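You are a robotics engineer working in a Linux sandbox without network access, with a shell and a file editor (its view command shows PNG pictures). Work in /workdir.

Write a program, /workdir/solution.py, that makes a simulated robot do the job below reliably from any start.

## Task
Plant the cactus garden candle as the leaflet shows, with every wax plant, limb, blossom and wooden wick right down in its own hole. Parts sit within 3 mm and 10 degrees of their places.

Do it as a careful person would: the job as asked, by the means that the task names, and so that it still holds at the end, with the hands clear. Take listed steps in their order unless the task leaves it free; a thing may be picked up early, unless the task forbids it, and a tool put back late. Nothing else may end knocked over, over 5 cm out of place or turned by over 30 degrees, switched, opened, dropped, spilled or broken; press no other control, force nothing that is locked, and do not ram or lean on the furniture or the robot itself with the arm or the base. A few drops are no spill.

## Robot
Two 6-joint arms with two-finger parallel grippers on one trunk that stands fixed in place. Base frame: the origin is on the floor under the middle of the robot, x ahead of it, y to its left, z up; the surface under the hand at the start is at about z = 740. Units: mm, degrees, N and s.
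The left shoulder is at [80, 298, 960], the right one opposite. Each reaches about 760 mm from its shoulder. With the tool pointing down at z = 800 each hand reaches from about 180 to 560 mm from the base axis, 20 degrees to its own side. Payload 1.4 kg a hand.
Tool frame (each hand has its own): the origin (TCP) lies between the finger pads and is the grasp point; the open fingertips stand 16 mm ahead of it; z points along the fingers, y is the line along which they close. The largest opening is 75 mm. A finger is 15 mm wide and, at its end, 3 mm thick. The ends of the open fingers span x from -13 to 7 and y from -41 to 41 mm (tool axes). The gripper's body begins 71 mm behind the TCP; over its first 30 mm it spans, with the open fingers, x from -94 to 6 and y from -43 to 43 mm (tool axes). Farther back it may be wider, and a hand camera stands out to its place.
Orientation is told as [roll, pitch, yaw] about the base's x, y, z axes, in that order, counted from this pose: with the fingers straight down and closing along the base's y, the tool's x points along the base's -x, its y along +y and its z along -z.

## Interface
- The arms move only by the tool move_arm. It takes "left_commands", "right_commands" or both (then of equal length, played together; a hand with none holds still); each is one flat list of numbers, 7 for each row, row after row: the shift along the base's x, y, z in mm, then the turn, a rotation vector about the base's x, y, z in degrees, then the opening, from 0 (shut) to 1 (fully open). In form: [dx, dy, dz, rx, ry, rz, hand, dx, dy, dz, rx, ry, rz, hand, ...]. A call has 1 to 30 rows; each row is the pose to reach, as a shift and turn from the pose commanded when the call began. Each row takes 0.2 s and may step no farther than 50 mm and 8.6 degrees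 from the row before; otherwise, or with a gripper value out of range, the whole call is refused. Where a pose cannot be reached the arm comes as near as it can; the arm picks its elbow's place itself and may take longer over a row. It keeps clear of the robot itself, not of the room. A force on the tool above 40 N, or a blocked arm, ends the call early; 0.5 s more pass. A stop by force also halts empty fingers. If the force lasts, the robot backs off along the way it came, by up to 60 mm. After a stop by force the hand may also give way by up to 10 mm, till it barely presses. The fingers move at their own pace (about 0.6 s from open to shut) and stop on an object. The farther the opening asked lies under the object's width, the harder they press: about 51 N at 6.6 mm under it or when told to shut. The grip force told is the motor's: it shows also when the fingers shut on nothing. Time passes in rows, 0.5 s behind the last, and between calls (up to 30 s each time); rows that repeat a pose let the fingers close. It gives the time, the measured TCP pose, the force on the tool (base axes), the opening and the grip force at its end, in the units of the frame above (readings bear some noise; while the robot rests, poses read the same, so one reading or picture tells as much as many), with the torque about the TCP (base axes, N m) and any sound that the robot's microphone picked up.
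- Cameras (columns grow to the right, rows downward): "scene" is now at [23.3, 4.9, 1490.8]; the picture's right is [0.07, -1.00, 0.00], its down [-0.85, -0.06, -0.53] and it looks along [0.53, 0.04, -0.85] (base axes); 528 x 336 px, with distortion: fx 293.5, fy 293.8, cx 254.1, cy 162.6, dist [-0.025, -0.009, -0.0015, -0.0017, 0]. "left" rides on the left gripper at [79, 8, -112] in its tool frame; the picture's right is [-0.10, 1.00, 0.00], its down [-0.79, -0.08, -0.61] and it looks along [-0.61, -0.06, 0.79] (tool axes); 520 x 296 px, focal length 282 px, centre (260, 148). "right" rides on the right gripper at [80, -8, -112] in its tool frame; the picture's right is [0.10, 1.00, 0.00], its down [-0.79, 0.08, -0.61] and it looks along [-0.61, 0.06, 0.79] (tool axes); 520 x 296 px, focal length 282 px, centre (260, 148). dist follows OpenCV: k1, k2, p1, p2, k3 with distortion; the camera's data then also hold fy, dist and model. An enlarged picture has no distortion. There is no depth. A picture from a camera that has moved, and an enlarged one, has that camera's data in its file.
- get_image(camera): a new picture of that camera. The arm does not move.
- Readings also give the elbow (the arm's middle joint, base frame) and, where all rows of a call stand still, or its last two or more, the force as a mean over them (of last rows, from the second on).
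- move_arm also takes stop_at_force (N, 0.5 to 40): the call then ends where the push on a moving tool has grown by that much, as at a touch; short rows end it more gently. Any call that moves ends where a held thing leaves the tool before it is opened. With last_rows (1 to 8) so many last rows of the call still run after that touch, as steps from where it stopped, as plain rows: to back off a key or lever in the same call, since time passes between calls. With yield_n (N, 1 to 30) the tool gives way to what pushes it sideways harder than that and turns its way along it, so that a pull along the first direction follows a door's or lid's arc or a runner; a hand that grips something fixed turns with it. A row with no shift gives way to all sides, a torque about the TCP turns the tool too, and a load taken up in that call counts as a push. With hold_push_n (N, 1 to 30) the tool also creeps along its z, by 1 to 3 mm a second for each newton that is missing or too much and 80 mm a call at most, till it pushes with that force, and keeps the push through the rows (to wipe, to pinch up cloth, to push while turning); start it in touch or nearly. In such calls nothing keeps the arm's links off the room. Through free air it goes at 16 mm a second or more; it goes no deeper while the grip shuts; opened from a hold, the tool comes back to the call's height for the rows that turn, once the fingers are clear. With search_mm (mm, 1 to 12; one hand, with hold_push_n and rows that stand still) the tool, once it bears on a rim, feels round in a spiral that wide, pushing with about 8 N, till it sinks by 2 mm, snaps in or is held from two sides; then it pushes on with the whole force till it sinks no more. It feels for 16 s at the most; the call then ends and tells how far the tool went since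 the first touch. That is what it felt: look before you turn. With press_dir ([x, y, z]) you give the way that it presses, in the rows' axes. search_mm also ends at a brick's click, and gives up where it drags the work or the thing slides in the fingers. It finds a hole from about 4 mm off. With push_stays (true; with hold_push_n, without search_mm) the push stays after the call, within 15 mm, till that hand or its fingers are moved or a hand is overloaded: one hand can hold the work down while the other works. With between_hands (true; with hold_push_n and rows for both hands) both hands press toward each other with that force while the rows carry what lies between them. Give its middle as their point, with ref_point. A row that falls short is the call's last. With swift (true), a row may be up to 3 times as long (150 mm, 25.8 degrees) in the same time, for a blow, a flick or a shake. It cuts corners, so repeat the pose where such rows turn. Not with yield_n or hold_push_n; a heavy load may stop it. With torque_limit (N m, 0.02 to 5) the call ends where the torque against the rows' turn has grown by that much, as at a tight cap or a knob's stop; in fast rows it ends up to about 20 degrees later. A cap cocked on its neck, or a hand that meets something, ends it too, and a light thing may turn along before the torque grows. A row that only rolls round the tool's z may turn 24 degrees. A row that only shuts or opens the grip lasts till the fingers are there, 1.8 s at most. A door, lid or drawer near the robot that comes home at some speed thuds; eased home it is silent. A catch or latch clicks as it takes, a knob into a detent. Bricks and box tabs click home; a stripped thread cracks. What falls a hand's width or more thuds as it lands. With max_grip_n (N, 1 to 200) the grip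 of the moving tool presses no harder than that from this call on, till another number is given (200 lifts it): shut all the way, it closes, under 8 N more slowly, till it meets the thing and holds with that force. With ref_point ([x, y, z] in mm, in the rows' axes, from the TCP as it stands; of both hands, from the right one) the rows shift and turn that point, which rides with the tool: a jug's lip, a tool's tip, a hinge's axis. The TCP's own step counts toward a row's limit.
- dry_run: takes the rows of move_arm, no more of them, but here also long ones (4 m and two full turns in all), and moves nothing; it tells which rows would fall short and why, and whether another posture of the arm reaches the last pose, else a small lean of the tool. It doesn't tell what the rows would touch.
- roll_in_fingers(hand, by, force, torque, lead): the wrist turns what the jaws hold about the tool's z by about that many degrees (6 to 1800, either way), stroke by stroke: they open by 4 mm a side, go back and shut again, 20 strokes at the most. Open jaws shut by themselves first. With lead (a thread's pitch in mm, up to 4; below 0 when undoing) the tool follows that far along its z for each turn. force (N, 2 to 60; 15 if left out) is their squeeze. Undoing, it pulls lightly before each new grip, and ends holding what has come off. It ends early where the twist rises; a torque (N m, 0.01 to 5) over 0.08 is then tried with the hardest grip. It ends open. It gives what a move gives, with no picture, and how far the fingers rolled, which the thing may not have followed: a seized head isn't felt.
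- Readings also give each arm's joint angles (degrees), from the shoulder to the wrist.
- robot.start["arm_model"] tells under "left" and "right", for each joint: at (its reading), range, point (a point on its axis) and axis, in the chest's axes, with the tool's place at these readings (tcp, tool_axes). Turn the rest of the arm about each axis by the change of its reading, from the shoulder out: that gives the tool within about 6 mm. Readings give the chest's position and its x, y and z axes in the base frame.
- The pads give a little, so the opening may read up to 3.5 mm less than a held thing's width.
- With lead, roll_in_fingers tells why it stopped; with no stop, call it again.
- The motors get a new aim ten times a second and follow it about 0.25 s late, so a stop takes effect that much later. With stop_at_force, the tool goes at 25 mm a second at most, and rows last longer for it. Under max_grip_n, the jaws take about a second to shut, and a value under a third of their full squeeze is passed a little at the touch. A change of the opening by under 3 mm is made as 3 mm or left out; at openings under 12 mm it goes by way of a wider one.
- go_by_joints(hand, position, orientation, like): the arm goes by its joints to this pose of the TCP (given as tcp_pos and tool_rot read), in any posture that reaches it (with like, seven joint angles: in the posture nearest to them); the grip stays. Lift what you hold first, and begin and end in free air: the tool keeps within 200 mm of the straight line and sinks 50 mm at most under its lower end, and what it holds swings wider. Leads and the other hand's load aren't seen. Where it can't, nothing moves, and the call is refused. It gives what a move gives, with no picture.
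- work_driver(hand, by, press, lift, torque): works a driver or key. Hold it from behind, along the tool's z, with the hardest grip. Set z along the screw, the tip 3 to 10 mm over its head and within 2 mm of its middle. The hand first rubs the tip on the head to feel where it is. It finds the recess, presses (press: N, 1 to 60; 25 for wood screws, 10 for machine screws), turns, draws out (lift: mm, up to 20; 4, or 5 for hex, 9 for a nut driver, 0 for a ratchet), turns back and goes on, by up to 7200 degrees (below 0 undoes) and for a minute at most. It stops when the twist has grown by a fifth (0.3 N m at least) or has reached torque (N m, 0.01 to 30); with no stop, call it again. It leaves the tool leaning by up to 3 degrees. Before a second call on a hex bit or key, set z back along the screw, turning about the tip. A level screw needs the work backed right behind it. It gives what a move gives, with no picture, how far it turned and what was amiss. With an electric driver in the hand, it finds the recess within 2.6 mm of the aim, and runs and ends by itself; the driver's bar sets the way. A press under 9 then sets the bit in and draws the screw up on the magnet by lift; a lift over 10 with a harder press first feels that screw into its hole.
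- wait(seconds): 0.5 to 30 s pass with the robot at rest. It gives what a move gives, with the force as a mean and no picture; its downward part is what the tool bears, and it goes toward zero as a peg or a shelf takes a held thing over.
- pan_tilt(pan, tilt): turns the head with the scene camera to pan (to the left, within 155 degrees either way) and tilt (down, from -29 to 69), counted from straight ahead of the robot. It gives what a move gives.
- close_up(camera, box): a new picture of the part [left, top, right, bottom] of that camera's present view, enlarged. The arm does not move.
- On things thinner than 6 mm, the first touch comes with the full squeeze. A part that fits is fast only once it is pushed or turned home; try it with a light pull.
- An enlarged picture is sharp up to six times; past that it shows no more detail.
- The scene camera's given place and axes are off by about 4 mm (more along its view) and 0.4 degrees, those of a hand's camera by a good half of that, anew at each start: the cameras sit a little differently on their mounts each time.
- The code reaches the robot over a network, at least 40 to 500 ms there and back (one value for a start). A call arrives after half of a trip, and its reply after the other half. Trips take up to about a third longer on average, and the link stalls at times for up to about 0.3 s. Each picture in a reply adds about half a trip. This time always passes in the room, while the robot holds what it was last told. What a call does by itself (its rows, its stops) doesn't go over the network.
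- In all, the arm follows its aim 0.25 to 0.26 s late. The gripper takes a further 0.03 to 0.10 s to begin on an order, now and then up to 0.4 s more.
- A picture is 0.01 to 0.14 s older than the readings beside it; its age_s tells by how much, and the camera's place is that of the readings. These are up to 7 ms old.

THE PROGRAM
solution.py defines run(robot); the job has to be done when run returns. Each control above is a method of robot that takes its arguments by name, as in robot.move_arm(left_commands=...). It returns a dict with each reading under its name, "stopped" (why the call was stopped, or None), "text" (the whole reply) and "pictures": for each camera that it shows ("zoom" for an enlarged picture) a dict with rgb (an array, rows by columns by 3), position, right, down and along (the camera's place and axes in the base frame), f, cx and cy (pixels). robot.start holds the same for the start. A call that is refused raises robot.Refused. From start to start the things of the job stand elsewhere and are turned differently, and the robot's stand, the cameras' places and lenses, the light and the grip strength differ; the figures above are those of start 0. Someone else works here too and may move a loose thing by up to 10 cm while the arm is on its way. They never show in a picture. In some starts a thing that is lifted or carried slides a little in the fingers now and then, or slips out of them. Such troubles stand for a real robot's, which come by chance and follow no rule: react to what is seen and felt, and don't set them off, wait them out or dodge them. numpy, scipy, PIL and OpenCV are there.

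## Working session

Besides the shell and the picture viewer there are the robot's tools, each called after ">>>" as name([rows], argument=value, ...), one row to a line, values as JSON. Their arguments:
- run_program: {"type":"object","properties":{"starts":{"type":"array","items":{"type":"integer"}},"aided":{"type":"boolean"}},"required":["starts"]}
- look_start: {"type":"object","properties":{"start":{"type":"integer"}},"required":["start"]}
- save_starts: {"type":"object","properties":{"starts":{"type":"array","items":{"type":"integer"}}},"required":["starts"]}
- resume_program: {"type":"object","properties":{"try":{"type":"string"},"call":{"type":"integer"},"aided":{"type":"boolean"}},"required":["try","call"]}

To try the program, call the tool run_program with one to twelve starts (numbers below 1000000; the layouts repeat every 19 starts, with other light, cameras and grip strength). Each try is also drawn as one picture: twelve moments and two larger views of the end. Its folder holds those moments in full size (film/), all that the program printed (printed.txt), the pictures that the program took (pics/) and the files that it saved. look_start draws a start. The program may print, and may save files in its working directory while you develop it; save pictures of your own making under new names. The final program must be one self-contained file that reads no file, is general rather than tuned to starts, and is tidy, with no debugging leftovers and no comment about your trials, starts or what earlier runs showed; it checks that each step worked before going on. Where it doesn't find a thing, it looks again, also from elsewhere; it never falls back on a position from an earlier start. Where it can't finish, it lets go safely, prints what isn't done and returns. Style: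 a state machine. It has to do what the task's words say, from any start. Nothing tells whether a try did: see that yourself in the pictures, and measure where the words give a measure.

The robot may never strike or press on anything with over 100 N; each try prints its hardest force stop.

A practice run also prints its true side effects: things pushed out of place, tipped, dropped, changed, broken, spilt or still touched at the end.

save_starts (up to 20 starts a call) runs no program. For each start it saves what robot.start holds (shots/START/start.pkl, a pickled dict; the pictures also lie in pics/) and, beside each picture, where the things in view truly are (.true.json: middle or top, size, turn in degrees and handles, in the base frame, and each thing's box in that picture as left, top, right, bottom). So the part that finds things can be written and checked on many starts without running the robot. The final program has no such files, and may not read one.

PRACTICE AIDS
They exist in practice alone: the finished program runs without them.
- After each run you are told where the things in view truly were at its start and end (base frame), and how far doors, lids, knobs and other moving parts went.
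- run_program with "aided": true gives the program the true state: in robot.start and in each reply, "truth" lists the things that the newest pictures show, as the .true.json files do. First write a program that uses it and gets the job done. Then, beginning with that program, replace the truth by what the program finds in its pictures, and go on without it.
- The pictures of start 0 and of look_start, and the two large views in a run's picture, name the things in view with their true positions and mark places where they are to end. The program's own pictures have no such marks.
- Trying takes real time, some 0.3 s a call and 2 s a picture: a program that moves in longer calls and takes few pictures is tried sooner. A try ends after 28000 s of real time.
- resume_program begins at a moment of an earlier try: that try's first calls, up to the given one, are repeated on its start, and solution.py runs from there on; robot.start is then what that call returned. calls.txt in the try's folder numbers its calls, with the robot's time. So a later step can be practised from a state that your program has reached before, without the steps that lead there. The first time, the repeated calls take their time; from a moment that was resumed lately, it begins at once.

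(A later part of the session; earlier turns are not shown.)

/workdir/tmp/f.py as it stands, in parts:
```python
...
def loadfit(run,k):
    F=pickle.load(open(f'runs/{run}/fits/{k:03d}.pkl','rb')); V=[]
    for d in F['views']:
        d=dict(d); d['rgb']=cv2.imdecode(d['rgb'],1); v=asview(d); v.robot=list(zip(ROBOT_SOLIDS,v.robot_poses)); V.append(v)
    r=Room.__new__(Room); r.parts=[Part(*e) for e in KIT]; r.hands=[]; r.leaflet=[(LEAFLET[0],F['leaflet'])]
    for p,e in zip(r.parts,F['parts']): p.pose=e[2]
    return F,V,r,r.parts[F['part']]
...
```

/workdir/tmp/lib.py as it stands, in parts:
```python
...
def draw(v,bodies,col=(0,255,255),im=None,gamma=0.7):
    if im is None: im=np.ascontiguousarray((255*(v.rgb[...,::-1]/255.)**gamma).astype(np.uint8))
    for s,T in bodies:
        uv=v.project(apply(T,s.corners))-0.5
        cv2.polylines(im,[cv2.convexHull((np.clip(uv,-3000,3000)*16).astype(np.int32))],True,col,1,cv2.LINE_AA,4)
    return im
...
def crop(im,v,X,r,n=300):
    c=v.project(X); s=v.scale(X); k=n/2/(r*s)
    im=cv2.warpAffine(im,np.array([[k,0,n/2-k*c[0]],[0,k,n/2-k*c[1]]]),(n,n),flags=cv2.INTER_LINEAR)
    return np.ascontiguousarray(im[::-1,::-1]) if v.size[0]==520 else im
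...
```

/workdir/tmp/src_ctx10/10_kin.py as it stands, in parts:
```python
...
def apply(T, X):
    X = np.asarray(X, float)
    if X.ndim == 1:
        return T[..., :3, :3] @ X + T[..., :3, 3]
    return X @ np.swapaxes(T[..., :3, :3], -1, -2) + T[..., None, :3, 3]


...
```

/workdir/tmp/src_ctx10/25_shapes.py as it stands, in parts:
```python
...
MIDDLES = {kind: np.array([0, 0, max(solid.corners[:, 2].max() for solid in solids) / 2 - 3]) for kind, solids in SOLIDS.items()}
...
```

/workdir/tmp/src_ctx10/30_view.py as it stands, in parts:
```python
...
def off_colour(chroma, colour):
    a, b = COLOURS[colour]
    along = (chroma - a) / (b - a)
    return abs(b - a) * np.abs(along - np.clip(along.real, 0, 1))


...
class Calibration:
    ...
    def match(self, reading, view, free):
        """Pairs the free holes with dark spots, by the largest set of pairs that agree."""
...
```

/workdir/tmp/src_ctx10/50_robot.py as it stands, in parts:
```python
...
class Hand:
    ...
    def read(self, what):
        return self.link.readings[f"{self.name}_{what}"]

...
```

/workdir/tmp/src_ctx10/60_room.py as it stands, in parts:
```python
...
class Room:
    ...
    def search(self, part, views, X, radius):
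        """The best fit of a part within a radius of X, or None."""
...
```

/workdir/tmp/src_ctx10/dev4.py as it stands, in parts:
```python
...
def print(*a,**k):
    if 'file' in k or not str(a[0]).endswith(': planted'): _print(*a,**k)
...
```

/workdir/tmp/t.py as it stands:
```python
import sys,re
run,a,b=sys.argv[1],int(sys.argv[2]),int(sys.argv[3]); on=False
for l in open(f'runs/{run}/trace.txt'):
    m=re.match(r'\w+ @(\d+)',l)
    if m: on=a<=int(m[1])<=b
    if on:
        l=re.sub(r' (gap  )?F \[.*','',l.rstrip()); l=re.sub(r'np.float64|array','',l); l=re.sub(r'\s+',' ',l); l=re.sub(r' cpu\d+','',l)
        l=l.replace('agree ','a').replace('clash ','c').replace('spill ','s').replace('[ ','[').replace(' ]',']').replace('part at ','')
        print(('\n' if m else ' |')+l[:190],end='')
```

```bash
cd /workdir && cat > tmp/y.py <<'E'
import sys,re,glob,collections,numpy as np
G=collections.defaultdict(list)
for run in sorted(sum([glob.glob('runs/'+a+'*') for a in sys.argv[1:]],[])):
    st=None;w=None;pre=None
    for l in open(run+'/trace.txt'):
        if m:=re.match(r'(\w+) @(\d+)',l): st=m[1]
        if m:=re.match(r'(pick|hand_over) @.* w (\d+)',l): w=m[2]
        if m:=re.search(r'TRUE (pre|post) belief \[(.*?)\] yaw (\S+) tilt (\S+) true \[(.*?)\] yaw (\S+) tilt (\S+)',l):
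            b=np.array(m[2].split(),float);t=np.array(m[5].split(),float)
            e=[*(b-t),(float(m[3])-float(m[6])+180)%360-180,float(m[4]),float(m[7])]
            if m[1]=='pre': pre=e
            elif abs(e[0])<5 and e[5]<30: G[st,w].append(pre+e)
np.set_printoptions(precision=1,suppress=True,linewidth=200)
for k in sorted(G):
    A=np.array(G[k]); print(k,len(A),'pre mean',A[:,:6].mean(0),'sd',A[:,:6].std(0),'| post mean',A[:,6:].mean(0),'sd',A[:,6:].std(0))
E
python3 tmp/y.py 036; sed -n '/^class Calibration/,$p' src/30_view.py; grep -n "^def \|^class " src/30_view.py src/28_terrain.py
```

```text
('check_hold', '10') 22 pre mean [-0.  -0.5  0.1  6.5  7.9  2.6] sd [ 0.7  0.8  2.4  5.9 28.7  2.3] | post mean [-0.2 -0.5  1.4  7.5  8.9  2.6] sd [ 0.6  1.   2.2  6.3 27.2  2.3]
('check_hold', '24') 35 pre mean [ 1.8 -0.2  0.7 -0.1  2.6  5.5] sd [2.1 1.2 2.  3.4 2.3 4.9] | post mean [ 2.3 -0.1  0.8  0.3  5.   5.5] sd [1.9 1.4 1.5 4.  4.6 4.9]
('insert', '10') 14 pre mean [ 0.  -0.4 -0.2  3.   0.1  3.1] sd [0.9 1.3 0.6 1.9 0.3 1.6] | post mean [-0.2 -0.6  1.1  3.4  2.3  3.1] sd [0.8 1.  2.5 2.8 2.3 1.6]
('insert', '24') 17 pre mean [ 0.6 -0.6  0.  -0.9  1.2  2.9] sd [1.3 1.  0.6 3.  0.9 2.2] | post mean [ 0.7 -0.5 -0.4 -1.6  2.4  2.9] sd [1.2 0.8 0.7 3.1 1.  2.2]
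('inspect', '24') 14 pre mean [ 0.5  0.6  0.2 -0.4  1.4  0.9] sd [1.2 1.  0.5 2.8 1.1 1.7] | post mean [ 0.3  0.4  0.  -1.   1.8  0.9] sd [0.6 0.6 0.6 2.4 0.7 1.7]
('line_up', '10') 21 pre mean [-0.   0.4  0.8  7.4  0.   3.9] sd [0.6 1.  1.  5.4 0.2 2. ] | post mean [-0.   0.2  0.3  7.6  3.2  3.9] sd [0.5 0.7 0.5 5.9 2.3 2. ]
('line_up', '24') 39 pre mean [ 2.3 -0.3 -0.1  0.5  1.   3.8] sd [2.2 1.6 1.2 4.2 1.4 4.2] | post mean [ 2.  -0.4  0.6 -0.7  3.5  3.8] sd [1.8 1.9 1.6 4.3 3.8 4.2]
('pick', '10') 14 pre mean [-0.  -0.6  1.1 -1.1  9.9  0. ] sd [ 0.1  0.5  1.4  2.1 34.4  0. ] | post mean [ 0.1 -0.5  1.   0.9 11.6  0. ] sd [ 0.3  0.6  1.7  3.8 35.3  0. ]
('pick', '24') 18 pre mean [0.4 0.  0.6 0.9 0.6 0.3] sd [1.1 0.5 0.3 1.6 0.8 1.4] | post mean [1.3 0.2 0.4 1.3 2.8 0.3] sd [1.1 0.6 0.5 2.  2.3 1.4]
('release', '10') 13 pre mean [0.  0.3 0.7 1.5 0.  0. ] sd [0.  0.4 0.  1.5 0.  0. ] | post mean [0.1 0.1 1.4 1.1 1.4 0. ] sd [0.4 0.5 1.8 1.6 1.1 0. ]
('release', '24') 15 pre mean [ 0.4  0.3  0.1 -0.5  1.3  1.2] sd [1.4 1.1 0.4 2.8 1.1 2. ] | post mean [ 0.7  0.1  0.1 -1.6  1.9  1.2] sd [0.9 0.8 0.6 2.  0.9 2. ]
class Calibration:
    """Learns a camera's errors from the holes of the trough and the stands.

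    model(reading, x) gives the camera's frames for rows x of errors. These have
    a lasting part of about `spread`, and a part of about `play` that differs
    from picture to picture.
    """

    def __init__(self, model, spread, play):
        self.model, self.spread, self.play = model, np.array(spread, float), np.array(play, float)
        self.prior = np.zeros(len(spread))
        self.errors, self.doubt = self.prior.copy(), np.diag(self.spread ** 2)
        self.sightings = []

    def linearise(self, reading, view, X):
        steps = np.vstack([np.zeros(len(self.errors)), 0.01 * np.eye(len(self.errors))])
        uv = view.project(X, self.model(reading, self.errors + steps))
        return uv[0], np.moveaxis(uv[1:] - uv[0], 0, -1) / 0.01

    def match(self, reading, view, free):
        """Pairs the free holes with dark spots, by the largest set of pairs that agree."""
        X, areas, sine = dark_mouths(view, MARKS, MARK_SIZES)
        seen = free & view.shows(X, -25) & (sine > 0.22) & (areas > 3)
        if not seen.any():
            return X[:0], X[:0, :2]
        X, areas = X[seen], areas[seen]
        spots = dark_spots(view.rgb, int(np.clip(9 * view.scale(X).max(), 11, 61)) | 1)
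        uv, J = self.linearise(reading, view, X)
        fits = (spots[:, 2] > 0.5 * areas[:, None]) & (spots[:, 2] < 1.5 * areas[:, None] + 12)
        noise = (0.4 + 0.5 * np.sqrt(self.doubt[0, 0])) ** 2 * np.eye(2)

        def misfits(x, doubt):
            S = np.linalg.inv(J @ doubt @ J.transpose(0, 2, 1) + noise)
            miss = spots[:, :2] - (uv + J @ x)[:, None]
            return miss, S, np.where(fits, np.einsum("nmi,nij,nmj->nm", miss, S, miss), np.inf)

        def grow(i, j):
            x, doubt, pairs, cost = 0 * self.errors, self.doubt + np.diag(self.play ** 2), {}, 0
            while True:
                miss, S, misfit = misfits(x, doubt)
                if pairs:
                    misfit[list(pairs)] = misfit[:, list(pairs.values())] = np.inf
                    i, j = np.unravel_index(misfit.argmin(), misfit.shape)
                if misfit[i, j] > 14:
                    return len(pairs) - cost / 20, pairs
                gain = doubt @ J[i].T @ S[i]
                x, doubt, cost = x + gain @ miss[i, j], doubt - gain @ J[i] @ doubt, cost + misfit[i, j]
                pairs[i] = j

        first = misfits(0 * self.errors, self.doubt + np.diag(self.play ** 2))[2]
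        seeds = sorted(map(tuple, np.argwhere(first < 14)), key=lambda pair: first[pair])
        best, tried = (0, {}), set()
        for seed in seeds[:40]:
            if seed not in tried:
                grown = grow(*seed)
                tried |= set(grown[1].items())
                best = max(best, grown, key=lambda found: found[0])
        return X[list(best[1])], spots[list(best[1].values()), :2]

    def weigh(self, reading, view, X, seen):
        """Slopes and misses of one picture, and the weights that allow for its play."""
        uv, J = self.linearise(reading, view, X)
        J, miss = J.reshape(-1, len(self.errors)), (seen - uv).ravel()
        noise = np.repeat(0.15 ** 2 + (0.08 * view.scale(X)) ** 2, 2)
        play = J * self.play ** 2 @ J.T
        left = noise * np.linalg.solve(play + J @ self.doubt @ J.T + np.diag(noise), miss)
        return J, miss, np.linalg.inv(play + np.diag(noise + left ** 2))

    def learn(self, reading, view, free):
        """Takes in a picture; gives the errors at that picture and the number of holes found."""
        X, seen = self.match(reading, view, free)
        if len(X) < (2 if len(self.sightings) > 4 else 7):
            return self.errors, 0
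        if len(X) > 3:
            self.sightings = self.sightings[:12] + self.sightings[12:][-24:] + [(reading, view, X, seen)]
            for _ in range(4 if len(self.sightings) < 8 else 1):
                H, g = np.diag(self.spread ** -2.0), (self.prior - self.errors) / self.spread ** 2
                for J, miss, W in [self.weigh(*sighting) for sighting in self.sightings]:
                    H, g = H + J.T @ W @ J, g + J.T @ W @ miss
                self.doubt = np.linalg.inv(H)
                self.errors = self.errors + self.doubt @ g
        J, miss, W = self.weigh(reading, view, X, seen)
        return self.errors + self.play ** 2 * (J.T @ W @ miss), len(X)
src/30_view.py:13:def off_colour(chroma, colour):
src/30_view.py:19:def alike(a, b):
src/30_view.py:25:def colour_cast(views):
src/30_view.py:34:def given_pose(picture):
src/30_view.py:39:class View:
src/30_view.py:97:def dark_spots(rgb, size):
src/30_view.py:120:def dark_mouths(view, holes, sizes):
src/30_view.py:132:def find_trough(points):
src/30_view.py:147:class Calibration:
src/28_terrain.py:15:def cells(X):
src/28_terrain.py:20:def raise_ground(heights, body):
src/28_terrain.py:39:def ground_at(X, heights=GROUND):
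src/28_terrain.py:43:def gaps(X, solid, pose):
src/28_terrain.py:49:def hidden(X, eye, heights=GROUND, body=()):
src/28_terrain.py:62:class Cloud:
src/28_terrain.py:77:def from_tips(X):
src/28_terrain.py:81:def gripper_cloud(solids):
src/28_terrain.py:91:def gripper_points(hand, opening):
src/28_terrain.py:98:def room_from(X, needs, body):
src/28_terrain.py:110:def room_from_gripper(X, needs, hand, openings):
src/28_terrain.py:118:class Terrain:
```

```bash
cd /workdir && cat > tmp/y2.py <<'E'
import sys,re,glob,collections,numpy as np
for run in sorted(sum([glob.glob('runs/'+a) for a in sys.argv[1:]],[])):
    st=None;w=None;pre=None;out=''
    for l in open(run+'/trace.txt'):
        if m:=re.match(r'(\w+) @(\d+)',l): st=m[1]; c=m[2]
        if m:=re.match(r'(pick|hand_over) @.* w (\d+)',l):
            w=m[2]
            if 'small pad' in l or 'hand_over' in l and out and out[-1]!='\n': out+='\n%s@%s w%s%s:'%(run[-2:],c,w,'h'*('hand' in m[1]))
        if m:=re.search(r'refit#(\d+)',l): k=m[1]
        if 'TROUBLE' in l: out+=' !!'+l[11:22]
        if m:=re.search(r'TRUE (pre|post) belief \[(.*?)\] yaw (\S+) tilt (\S+) true \[(.*?)\] yaw (\S+) tilt (\S+)',l):
            b=np.array(m[2].split(),float);t=np.array(m[5].split(),float)
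            e=[*(b-t),(float(m[3])-float(m[6])+180)%360-180,float(m[4]),float(m[7])]
            if m[1]=='pre': pre=e
            elif st in('pick','check_hold','line_up','hand_over'): out+=' %s#%s y%+.0f>%+.0f t%.0f>%.0f/%.0f x%+.0f'%(st[0].upper(),k,pre[3],e[3],pre[4],e[4],e[5],e[0])
    print(out)
E
python3 tmp/y2.py 036_start1 036_start3 036_start6 036_start8 036_start13 036_start14 036_start15
```

```text
t1@414 w24: P#16 y+0>+0 t1>5/0 x+0 C#17 y-2>-3 t5>2/3 x+2
t1@428 w10h: H#18 y+1>+0 t101>99/103 x-1 C#19 y-2>+0 t99>100/102 x-1
t1@449 w24h: H#20 y-19>-7 t97>96/95 x+0 C#21 y-7>-1 t96>95/95 x-0 L#24 y-1>-3 t0>2/1 x+1
t1@506 w10: P#27 y+0>-1 t1>1/0 x-0 C#28 y+1>-1 t1>6/0 x+0 L#29 y-1>+0 t0>9/7 x+0 L#30 y+0>+0 t0>1/2 x+0
t1@571 w24: P#33 y+0>+0 t0>5/0 x+0 C#34 y+0>-2 t5>5/4 x+1 L#37 y-2>+1 t1>3/4 x+0

13@421 w10: P#16 y-2>-1 t1>1/0 x+0 C#17 y+1>+5 t2>3/1 x+0 L#18 y+5>+5 t0>4/2 x+0
13@472 w24: P#21 y+4>+3 t0>2/0 x+2 C#22 y+2>+1 t2>3/3 x+4 L#25 y+1>-1 t1>1/2 x+6 !!the left ar C#26 y-1>-2 t1>0/2 x+5 L#29 y-1>-2 t2>2/1 x+6 !!it has not  C#32 y+2>+3 t2>14/18 x+8 L#35 y+3>+4 t3>4/9 x+6 !!it has not  C#36 y+4>+3 t1>1/11 x+4 L#39 y+3>+1 t2>2/10 x+4
13@575 w24: P#42 y-1>-1 t2>3/0 x+0 C#43 y-1>-2 t3>4/1 x+2 L#46 y-2>-1 t2>5/5 x+2

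14@397 w10: P#16 y+0>+5 t1>2/0 x+0 C#17 y+6>+9 t2>4/1 x+0 L#18 y+9>+11 t0>3/5 x+0 !!it has not  C#19 y+10>+11 t0>1/5 x-0 L#20 y+12>+13 t0>2/5 x-0 !!it has not  C#21 y+13>+13 t0>1/5 x-1 L#22 y+12>+14 t0>0/6 x-0 !!it has not  C#23 y+14>+16 t0>1/5 x-0 L#24 y+16>+17 t0>1/6 x-0 !!it has not  C#25 y+17>+15 t0>0/6 x-0 L#26 y+15>+16 t0>1/7 x-1 !!it has not  C#27 y+16>+18 t1>1/6 x-1 L#28 y+18>+19 t0>2/6 x-1 !!it has not  C#29 y+19>+16 t1>1/7 x-1 L#30 y+17>+14 t0>3/7 x+1 !!it has not 
14@619 w10: P#31 y+0>+4 t0>2/0 x+0 C#32 y+4>+3 t2>1/0 x+0 L#33 y+3>+3 t0>2/1 x+1
14@668 w24: P#36 y+2>-1 t0>2/0 x+1 C#37 y-3>-6 t2>2/2 x+3 L#40 y-6>+5 t0>4/3 x+1 L#43 y+5>+10 t1>1/1 x+2 !!it has not  C#44 y+8>+6 t1>16/16 x+4 L#47 y+7>+8 t1>1/3 x+3
14@746 w24: P#50 y-1>+0 t89>89/90 x+1 C#51 y+21>+11 t89>88/89 x-2
14@758 w10h: H#52 y+9>+4 t102>103/102 x-1 C#53 y+4>+1 t103>102/101 x+1
14@780 w24h: H#54 y+1>+1 t103>103/101 x+0 C#55 y+12>+0 t103>98/100 x+1
14@803 w10h: H#56 y+1>+0 t88>87/89 x+1 !!the left ar C#57 y+5>-9 t87>77/86 x-2
14@827 w10h: H#58 y-10>-3 t89>93/97 x+0 C#59 y-2>+0 t93>91/90 x+0
14@854 w24h: H#60 y-2>-1 t111>112/110 x+0 C#61 y+13>-1 t111>117/117 x+0 L#64 y+3>+2 t2>3/2 x+0
 !!the left ar
15@311 w25h:
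15@389 w14h:
15@411 w48h:
15@480 w10: P#18 y-2>+1 t0>2/0 x+0 C#19 y+4>+5 t2>1/0 x-0 L#20 y+5>+6 t0>1/1 x-1
15@541 w24: P#24 y+3>+1 t0>2/0 x+1 C#25 y-2>+0 t2>4/4 x+1 L#28 y-1>-1 t1>4/5 x-1
15@592 w24: P#31 y-2>+0 t1>1/0 x+2 C#32 y+0>-3 t1>2/0 x+1 L#35 y-3>-5 t2>1/2 x-0
 !!the right a
t3@439 w10: P#17 y-1>+0 t0>2/0 x-0 C#18 y+2>+5 t2>3/1 x-0 L#19 y+5>+1 t0>7/3 x+1
t3@489 w24: P#22 y+0>+0 t0>1/0 x+1 C#23 y+0>+1 t1>2/1 x+3 L#26 y+1>-2 t0>9/3 x+3 L#29 y-2>-4 t1>2/6 x+3 !!it has not  C#30 y-2>+0 t2>12/15 x+2 L#33 y+0>-1 t1>1/6 x+3
t3@575 w24: P#36 y+0>+1 t1>5/0 x+1 C#37 y+1>+1 t5>7/4 x+2
t3@586 w10h: H#38 y+0>-1 t100>102/106 x-0 C#39 y-2>+0 t102>100/101 x-0
t3@606 w24h: H#40 y+0>-1 t115>117/116 x+0 C#41 y+0>-1 t117>116/116 x+0 L#44 y+0>-1 t0>8/1 x+2 !!the left ar C#45 y-1>-5 t3>6/9 x+0 !!the left ar C#46 y-4>-5 t3>8/2 x-1 !!the left ar C#47 y-5>-6 t3>2/8 x-2
t3@670 w10h: H#48 y+1>+6 t141>134/131 x+1 C#49 y-4>-3 t134>143/143 x+0
t3@717 w24: P#50 y+0>-1 t89>89/90 x+1 C#51 y+10>+0 t89>88/90 x+1
t3@732 w10h: H#52 y+5>+3 t145>145/147 x+1 C#53 y-3>+2 t145>147/145 x+1
t3@751 w24h: H#54 y-2>-6 t57>56/56 x+1 C#55 y-5>+0 t57>40/40 x+0 L#58 y+0>-6 t0>1/1 x+1
 !!the right a
t6@433 w10: P#19 y+0>+3 t0>2/0 x+0 C#20 y+4>+6 t2>3/1 x+0 L#21 y+6>+9 t0>6/3 x+0 !!it has not  C#23 y+10>+15 t8>12/6 x-2
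t6@512 w10: P#24 y+0>+3 t0>3/0 x+0 C#25 y+4>+8 t3>4/2 x+0 L#26 y+7>+5 t1>4/2 x-1
t6@572 w24: P#29 y+4>+5 t0>1/0 x+1 C#30 y+4>+1 t1>2/3 x+3 L#33 y+2>-3 t0>6/1 x+2
t6@618 w24: P#36 y+0>+0 t90>91/90 x-1 C#37 y-2>-1 t91>89/90 x-2
t6@632 w10h: H#38 y+1>-1 t132>133/133 x+1 C#39 y+0>-4 t133>137/133 x+0
t6@657 w24h: H#40 y+8>+2 t62>65/64 x-0 C#41 y+2>-1 t65>65/64 x-0 L#44 y+10>-1 t1>22/23 x+1 L#47 y-1>-4 t1>2/1 x+1

t8@421 w10: P#16 y+0>+2 t1>1/0 x+0 C#17 y+3>+5 t1>3/1 x+0 L#18 y+4>+9 t0>4/3 x+0
t8@488 w24: P#22 y+1>+2 t0>1/0 x+2 C#23 y+1>+1 t1>1/2 x+2 L#26 y+2>+0 t0>1/1 x+4 !!it has not  C#27 y+0>+0 t0>1/2 x+2 L#30 y+0>-2 t2>3/1 x+1 !!it has not  C#31 y+0>-2 t2>11/13 x+5 L#34 y-2>-2 t2>4/6 x+3
t8@576 w10: P#37 y-1>+0 t1>1/0 x-0 C#38 y+2>+3 t1>2/1 x+1 L#39 y+3>+0 t0>7/2 x+0
t8@630 w24: P#43 y+0>+0 t0>2/0 x+2 C#44 y+1>-4 t1>17/18 x+2 L#47 y-3>-5 t3>4/4 x+0
```

```bash
cd /workdir && export OMP_NUM_THREADS=1; python3 tmp/t.py 036_start13 472 520 | cut -c1-1500; python3 tmp/f.py 036_start13 21 22 25 17 18
```

```text
choose @472 t578
pick @472 t578 lime small pad left cost 2.8 lean 47 w 24 at [-55. 275. 763.] tilt 0 | l creep [-0.6 0.2 0.5] | TRUE pre belief [-55. 280.5 774.7] yaw 90 tilt 0 true [-55. 280. 774.] yaw 86.0 tilt 0 | refit#21 lime small pad True a0.79 c0.00 s0.00 moved [2.1 -0.1 -0.3] [0.1 -1.9 -1.2] l(2.0)[0.2 -1.3] | TRUE post belief [-53.2 280.3 774.5] yaw 89 tilt 2 true [-55. 280. 774.] yaw 86.0 tilt 0 | l creep [-0.8 -0.2 0.5] | closed left 22.1 18.6
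check_hold @481 t597 | TRUE pre belief [-50.9 280.4 804.3] yaw 89 tilt 2 true [-54. 280. 806.] yaw 87.0 tilt 3 | refit#22 lime small pad True a0.43 c0.00 s0.00 moved [0.9 -0.5 -0.1] [-1.9 0.9 -1.2] l(0.4)[0. -0.] | TRUE post belief [-49.7 280.2 804.] yaw 88 tilt 3 true [-54. 280. 806.] yaw 87.0 tilt 3
plan_on @483 t597
line_up @483 t597 cost 3.5 lean 45 to [30. -82. 836.] | l creep [0.4 -0.6 2.3] | refit#23 lime large pad True a0.65 c0.04 s0.00 moved [0.5 -0.1 -0.] [-0.4 -0.9 3.9] l(2.0)[-1.8 2.9] r(0.4)[-0.1 -0.4] | refit#24 lime large pad True a0.62 c0.04 s0.00 moved [0.5 0. 0.] [-0.2 -0.9 -0.2] l(0.5)[-0.1 0.] r(0.3)[-0.1 -0.1] r(0.3)[-0.1 -0.1] | TRUE pre belief [28.4 -73.7 858.5] yaw 90 tilt 1 true [23. -74. 861.] yaw 89.0 tilt 2 | refit#25 lime small pad True a0.16 c0.00 s0.00 moved [0.2 -0.1 -0.1] [-0.2 -1.4 -1.7] l(0.4)[0. -0.] r(0.3)[0. 0.] r(0.3)[0. 0.] | TRUE post belief [28.5 -73.8 858.4] yaw 88 tilt 1 true [23. -74. 861.] yaw 89.0 tilt 2
insert @494 t609 | TROUBLE the left arm does not reach there
recover @494 t609
check_hold @495 t613 | TRUE pre belief [28.5 -73.8 858.4] yaw 88 tilt 1 true [23. -74. 861.] yaw 89.0 tilt 2 | refit#26 lime small pad True a0.19 c0.00 s0.00 moved [-0.4 0. 0.3] [0. 0.6 -1.2] l(0.4)[-0. 0.] r(0.3)[-0. -0.] | TRUE post belief [28.3 -73.8 858.7] yaw 87 tilt 0 true [23. -74. 861.] yaw 89.0 tilt 2
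plan_on @497 t613
line_up @497 t613 cost 3.3 lean 47 to [29. -81. 836.] | l creep [-0.5 0. -0.1] | refit#27 lime large pad True a0.72 c0.03 s0.00 moved [0.2 0. 0.] [-0.3 -0.2 -0.1] l(2.0)[-2.8 2.4] r(0.3)[0. 0.1] | refit#28 lime large pad True a0.67 c0.04 s0.00 moved [0.2 0. 0.] [-0.2 -0.3 -0.1] l(0.5)[-0.1 -0.] r(0.3)[-0. 0.] r(0.3)[-0. 0.] | TRUE pre belief [27.5 -73. 862.2] yaw 94 tilt 2 true [22. -74. 865.] yaw 95.0 tilt 1 | refit#29 lime small pad True a0.25 c0.00 s0.00 moved [-0.2 -0.1 -0.7] [-0.9 1.3 -0.7] l(0.4)[0.1 1.] r(0.3)[0. 0.] r(0.3)[0.7 -0.] | TRUE post belief [27.6 -72.9 861.5] yaw 93 tilt 2 true [22. -74. 865.] yaw 95.0 tilt 1
insert @504 t618 | l creep [0.5 -0.2 0.6] | press 1.5 0 [0.7 -0.9 5.9] | TRUE press belief [28.5 -75.8 853.3] yaw 94 tilt 2 true [23. -77. 857.] yaw 96.0 tilt 1 | press 1.5 0 [1.4 -0.7 5.4] | TRUE press belief [29.1 -75.6 852.8] yaw 94 tilt 2 true [24. -77. 857.] yaw 96.0 tilt 1 | press 1.5 0 [1.9 -0.7 5.6] | TRUE press belief [29.6 -75.7 852.9] yaw 94 tilt 2 true [24. -78. 857.] yaw 96.0 tilt 1 | press 1.5 2 [2. -1.1 5.] | TRUE press belief [29.7 -76.1 852.4] yaw 94 tilt 2 true [24. -79. 857.] yaw 96.0 tilt 1 | press 2.5 3 [2.5 -2.4 3.] | TRUE press belief [30.3 -77.3 850.3] yaw 94 tilt 2 true [25. -77. 857.] yaw 92.0 tilt 17 | press 0.5 0 [1.7 -0.3 3.7] | TRUE press belief [29.5 -75.3 851.] yaw 94 tilt 2 true [23. -75. 857.] yaw 92.0 tilt 18 | TRUE pre belief [29.2 -75.1 850.4] yaw 94 tilt 2 true [23. -75. 857.] yaw 92.0 tilt 18 | refit#30 lime small pad False a0.02 c0.01 s0.00 moved [-2.5 -1.6 -2.1] [-2.2 3. -0.5] l(1.0)[-0.1 -0.6] r(0.3)[-0. -0.] | TRUE post belief [29.2 -75.1 850.4] yaw 94 tilt 2 true [23. -75. 857.] yaw 92.0 tilt 18 | TRUE pre belief [29.2 -75.1 850.4] yaw 94 tilt 2 true [23. -75. 857.] yaw 92.0 tilt 18 | refit#31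 lime small pad False a0.03 c0.01 s0.00 moved [-2.7 -1.6 -1.9] [-2.4 3.1 -0.5] l(1.0)[-0.1 -0.6] r(0.3)[-0. -0.] | TRUE post belief [29.2 -75.1 850.4] yaw 94 tilt 2 true [23. -75. 857.] yaw 92.0 tilt 18 | TROUBLE it has not gone into its hole
recover @518 t647
check_hold @520 t650 | TRUE pre belief [28.6 -74.9 864.9] yaw 94 tilt 2 true [20. -73. 871.] yaw 92.0 tilt 18 | refit#32 lime small pad True a0.18 c0.00 s0.00 moved [-0.5 5.9 1.2] [14.5 -1.3 0.5] l(1.0)[0.3 0.2] r(0.3)[-0. -0.] | TRUE post belief [27.8 -72.1 867.1] yaw 95 tilt 14 true [20. -73. 871.] yaw 92.0 tilt 18
```

View /workdir/tmp/o.png

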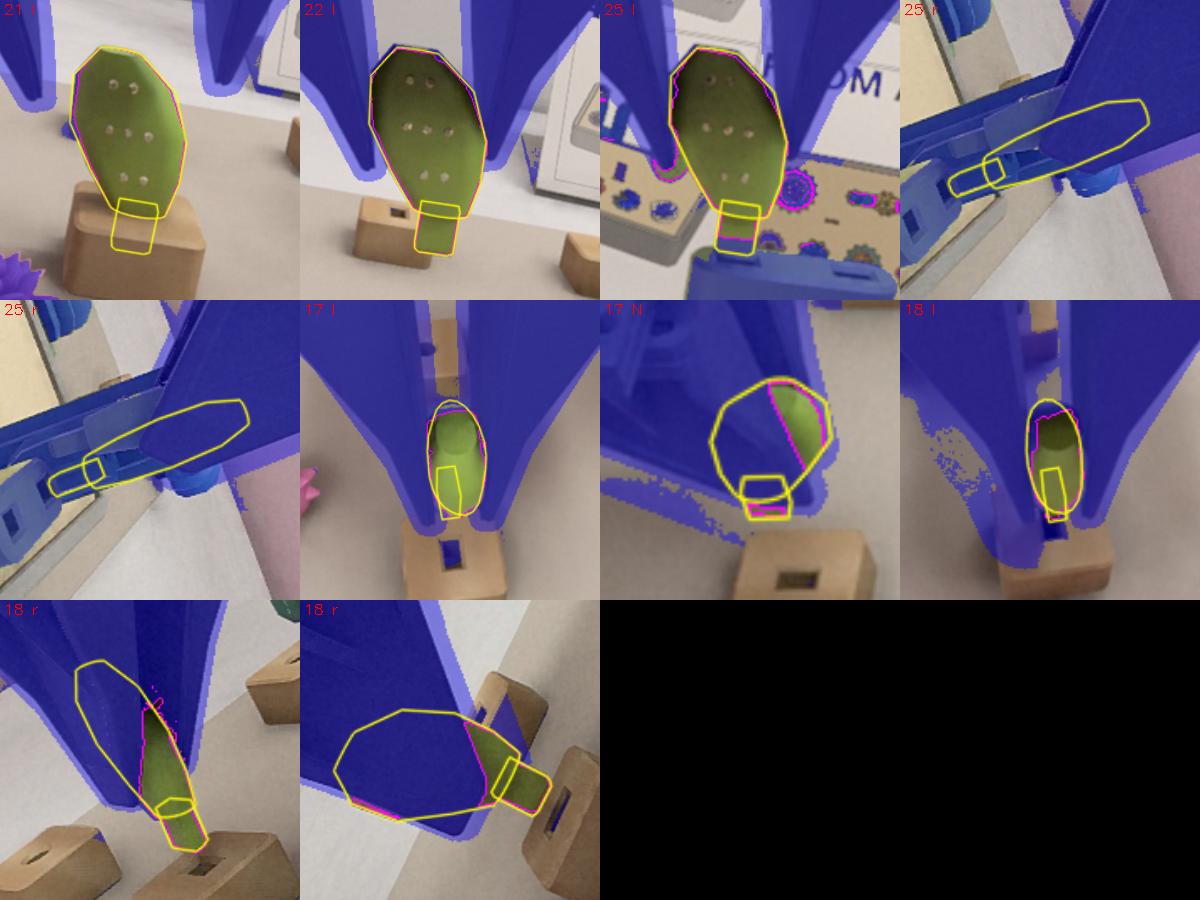

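```bash
cd /workdir && export OMP_NUM_THREADS=1; cat tmp/lib.py | head -40; cat > tmp/g.py <<'E'
__name__='x'
exec(open('tmp/f.py').read())
ims=[]
for run,k,j in (('036_start13',25,1),('036_start8',26,1),('036_start3',26,1),('036_start14',40,1)):
    F,V,r,p=loadfit(run,k); v=V[j]; X=apply(F['after'],MIDDLES[p.kind])
    d=off_colour(v.chroma,'green')-off_colour(v.chroma,'lime')
    col=(v.nearest<v.plain)
    m=np.zeros_like(v.rgb); m[col&(d>0.1)]=(0,255,255); m[col&(d<-0.1)]=(0,160,0); m[col&(abs(d)<=0.1)]=(0,0,255)
    ims.append(np.vstack([crop(draw(v,[]),v,X,32,280),crop(m,v,X,32,280)]))
cv2.imwrite('tmp/o.png',np.hstack(ims))
E
python3 tmp/g.py
```

```text
import pickle,time,sys,glob,re
sys.path.insert(0,'/workdir')
for f in sorted(glob.glob('/workdir/src/[0-9]*.py')): exec(compile(open(f).read(),f,'exec'))
from mont import mont,scatter
np.set_printoptions(precision=2,suppress=True,linewidth=190)
def asview(d):
    v=View.__new__(View); v.cast=0j; v.__dict__.update(d); return v
def loadlog(run):
    L=pickle.load(open(f'/workdir/runs/{run}/log.pkl','rb'))
    for l in L:
        if isinstance(l,dict) and l.get('v'): l['v']=asview(l['v'])
    return L
def rectify(v,F,xr,yr,s=8,grid=5):
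    """picture of the plane z=0 of frame F; x right, y up"""
    xs=np.arange(xr[0],xr[1],1/s); ys=np.arange(yr[1],yr[0],-1/s)
    X=np.stack([*np.meshgrid(xs,ys),np.zeros((len(ys),len(xs)))],-1)
    uv=v.project(apply(F,X.reshape(-1,3))).reshape(len(ys),len(xs),2).astype(np.float32)-0.5
    im=cv2.remap(np.ascontiguousarray(v.rgb[...,::-1]),uv,None,cv2.INTER_CUBIC)
    im=(255*(im/255.)**0.7).astype(np.uint8); o=im.copy()
    for x in range(int(np.ceil(xr[0]/grid))*grid,int(xr[1]),grid):
        c=int((x-xr[0])*s); cv2.line(o,(c,0),(c,len(ys)),(255,0,0),1); cv2.putText(im,str(x),(c+1,10),0,0.35,(0,0,200),1); cv2.putText(o,str(x),(c+1,10),0,0.35,(0,0,200),1)
    for y in range(int(np.ceil(yr[0]/grid))*grid,int(yr[1]),grid):
        r=int((yr[1]-y)*s); cv2.line(o,(0,r),(len(xs),r),(255,0,0),1); cv2.putText(im,str(y),(0,r-1),0,0.35,(0,0,200),1); cv2.putText(o,str(y),(0,r-1),0,0.35,(0,0,200),1)
    return cv2.addWeighted(im,0.7,o,0.3,0)
def draw(v,bodies,col=(0,255,255),im=None,gamma=0.7):
    if im is None: im=np.ascontiguousarray((255*(v.rgb[...,::-1]/255.)**gamma).astype(np.uint8))
    for s,T in bodies:
        uv=v.project(apply(T,s.corners))-0.5
        cv2.polylines(im,[cv2.convexHull((np.clip(uv,-3000,3000)*16).astype(np.int32))],True,col,1,cv2.LINE_AA,4)
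    return im
KIND={'large barrel cactus':('large barrel','green'),'small barrel cactus':('small barrel','teal'),'tall cactus trunk':('trunk','green'),'large cactus pad':('large pad','lime'),'small cactus pad':('small pad','lime'),'wooden wick':('wick','brown'),'cactus arm':('arm','green'),
 'purple rosette':('leafy rosette','purple'),'white rosette':('pale rosette','white'),'green rosette':('plump rosette','green'),'blue rosette':('plump rosette','blue'),'red rosette':('rose','red'),'pink blossom':('blossom','pink'),'yellow blossom':('blossom','yellow'),'orange blossom':('blossom','orange')}
def tint(v,sight,im):
    im=im.copy(); 
    for m,c in ((sight.inside,(255,0,255)),):
        e=m&~morph(m,cv2.MORPH_ERODE,1); im[e]=c
    u=~sight.inside&~sight.outside; im[u]=(im[u]*0.6+np.array([100,0,0])).astype(np.uint8)
    return im
ROBOT_SOLIDS=[s for h in SIDE for s in LINKS+[b for b,_ in gripper(h,np.eye(4),0)]]
_load=loadlog
```

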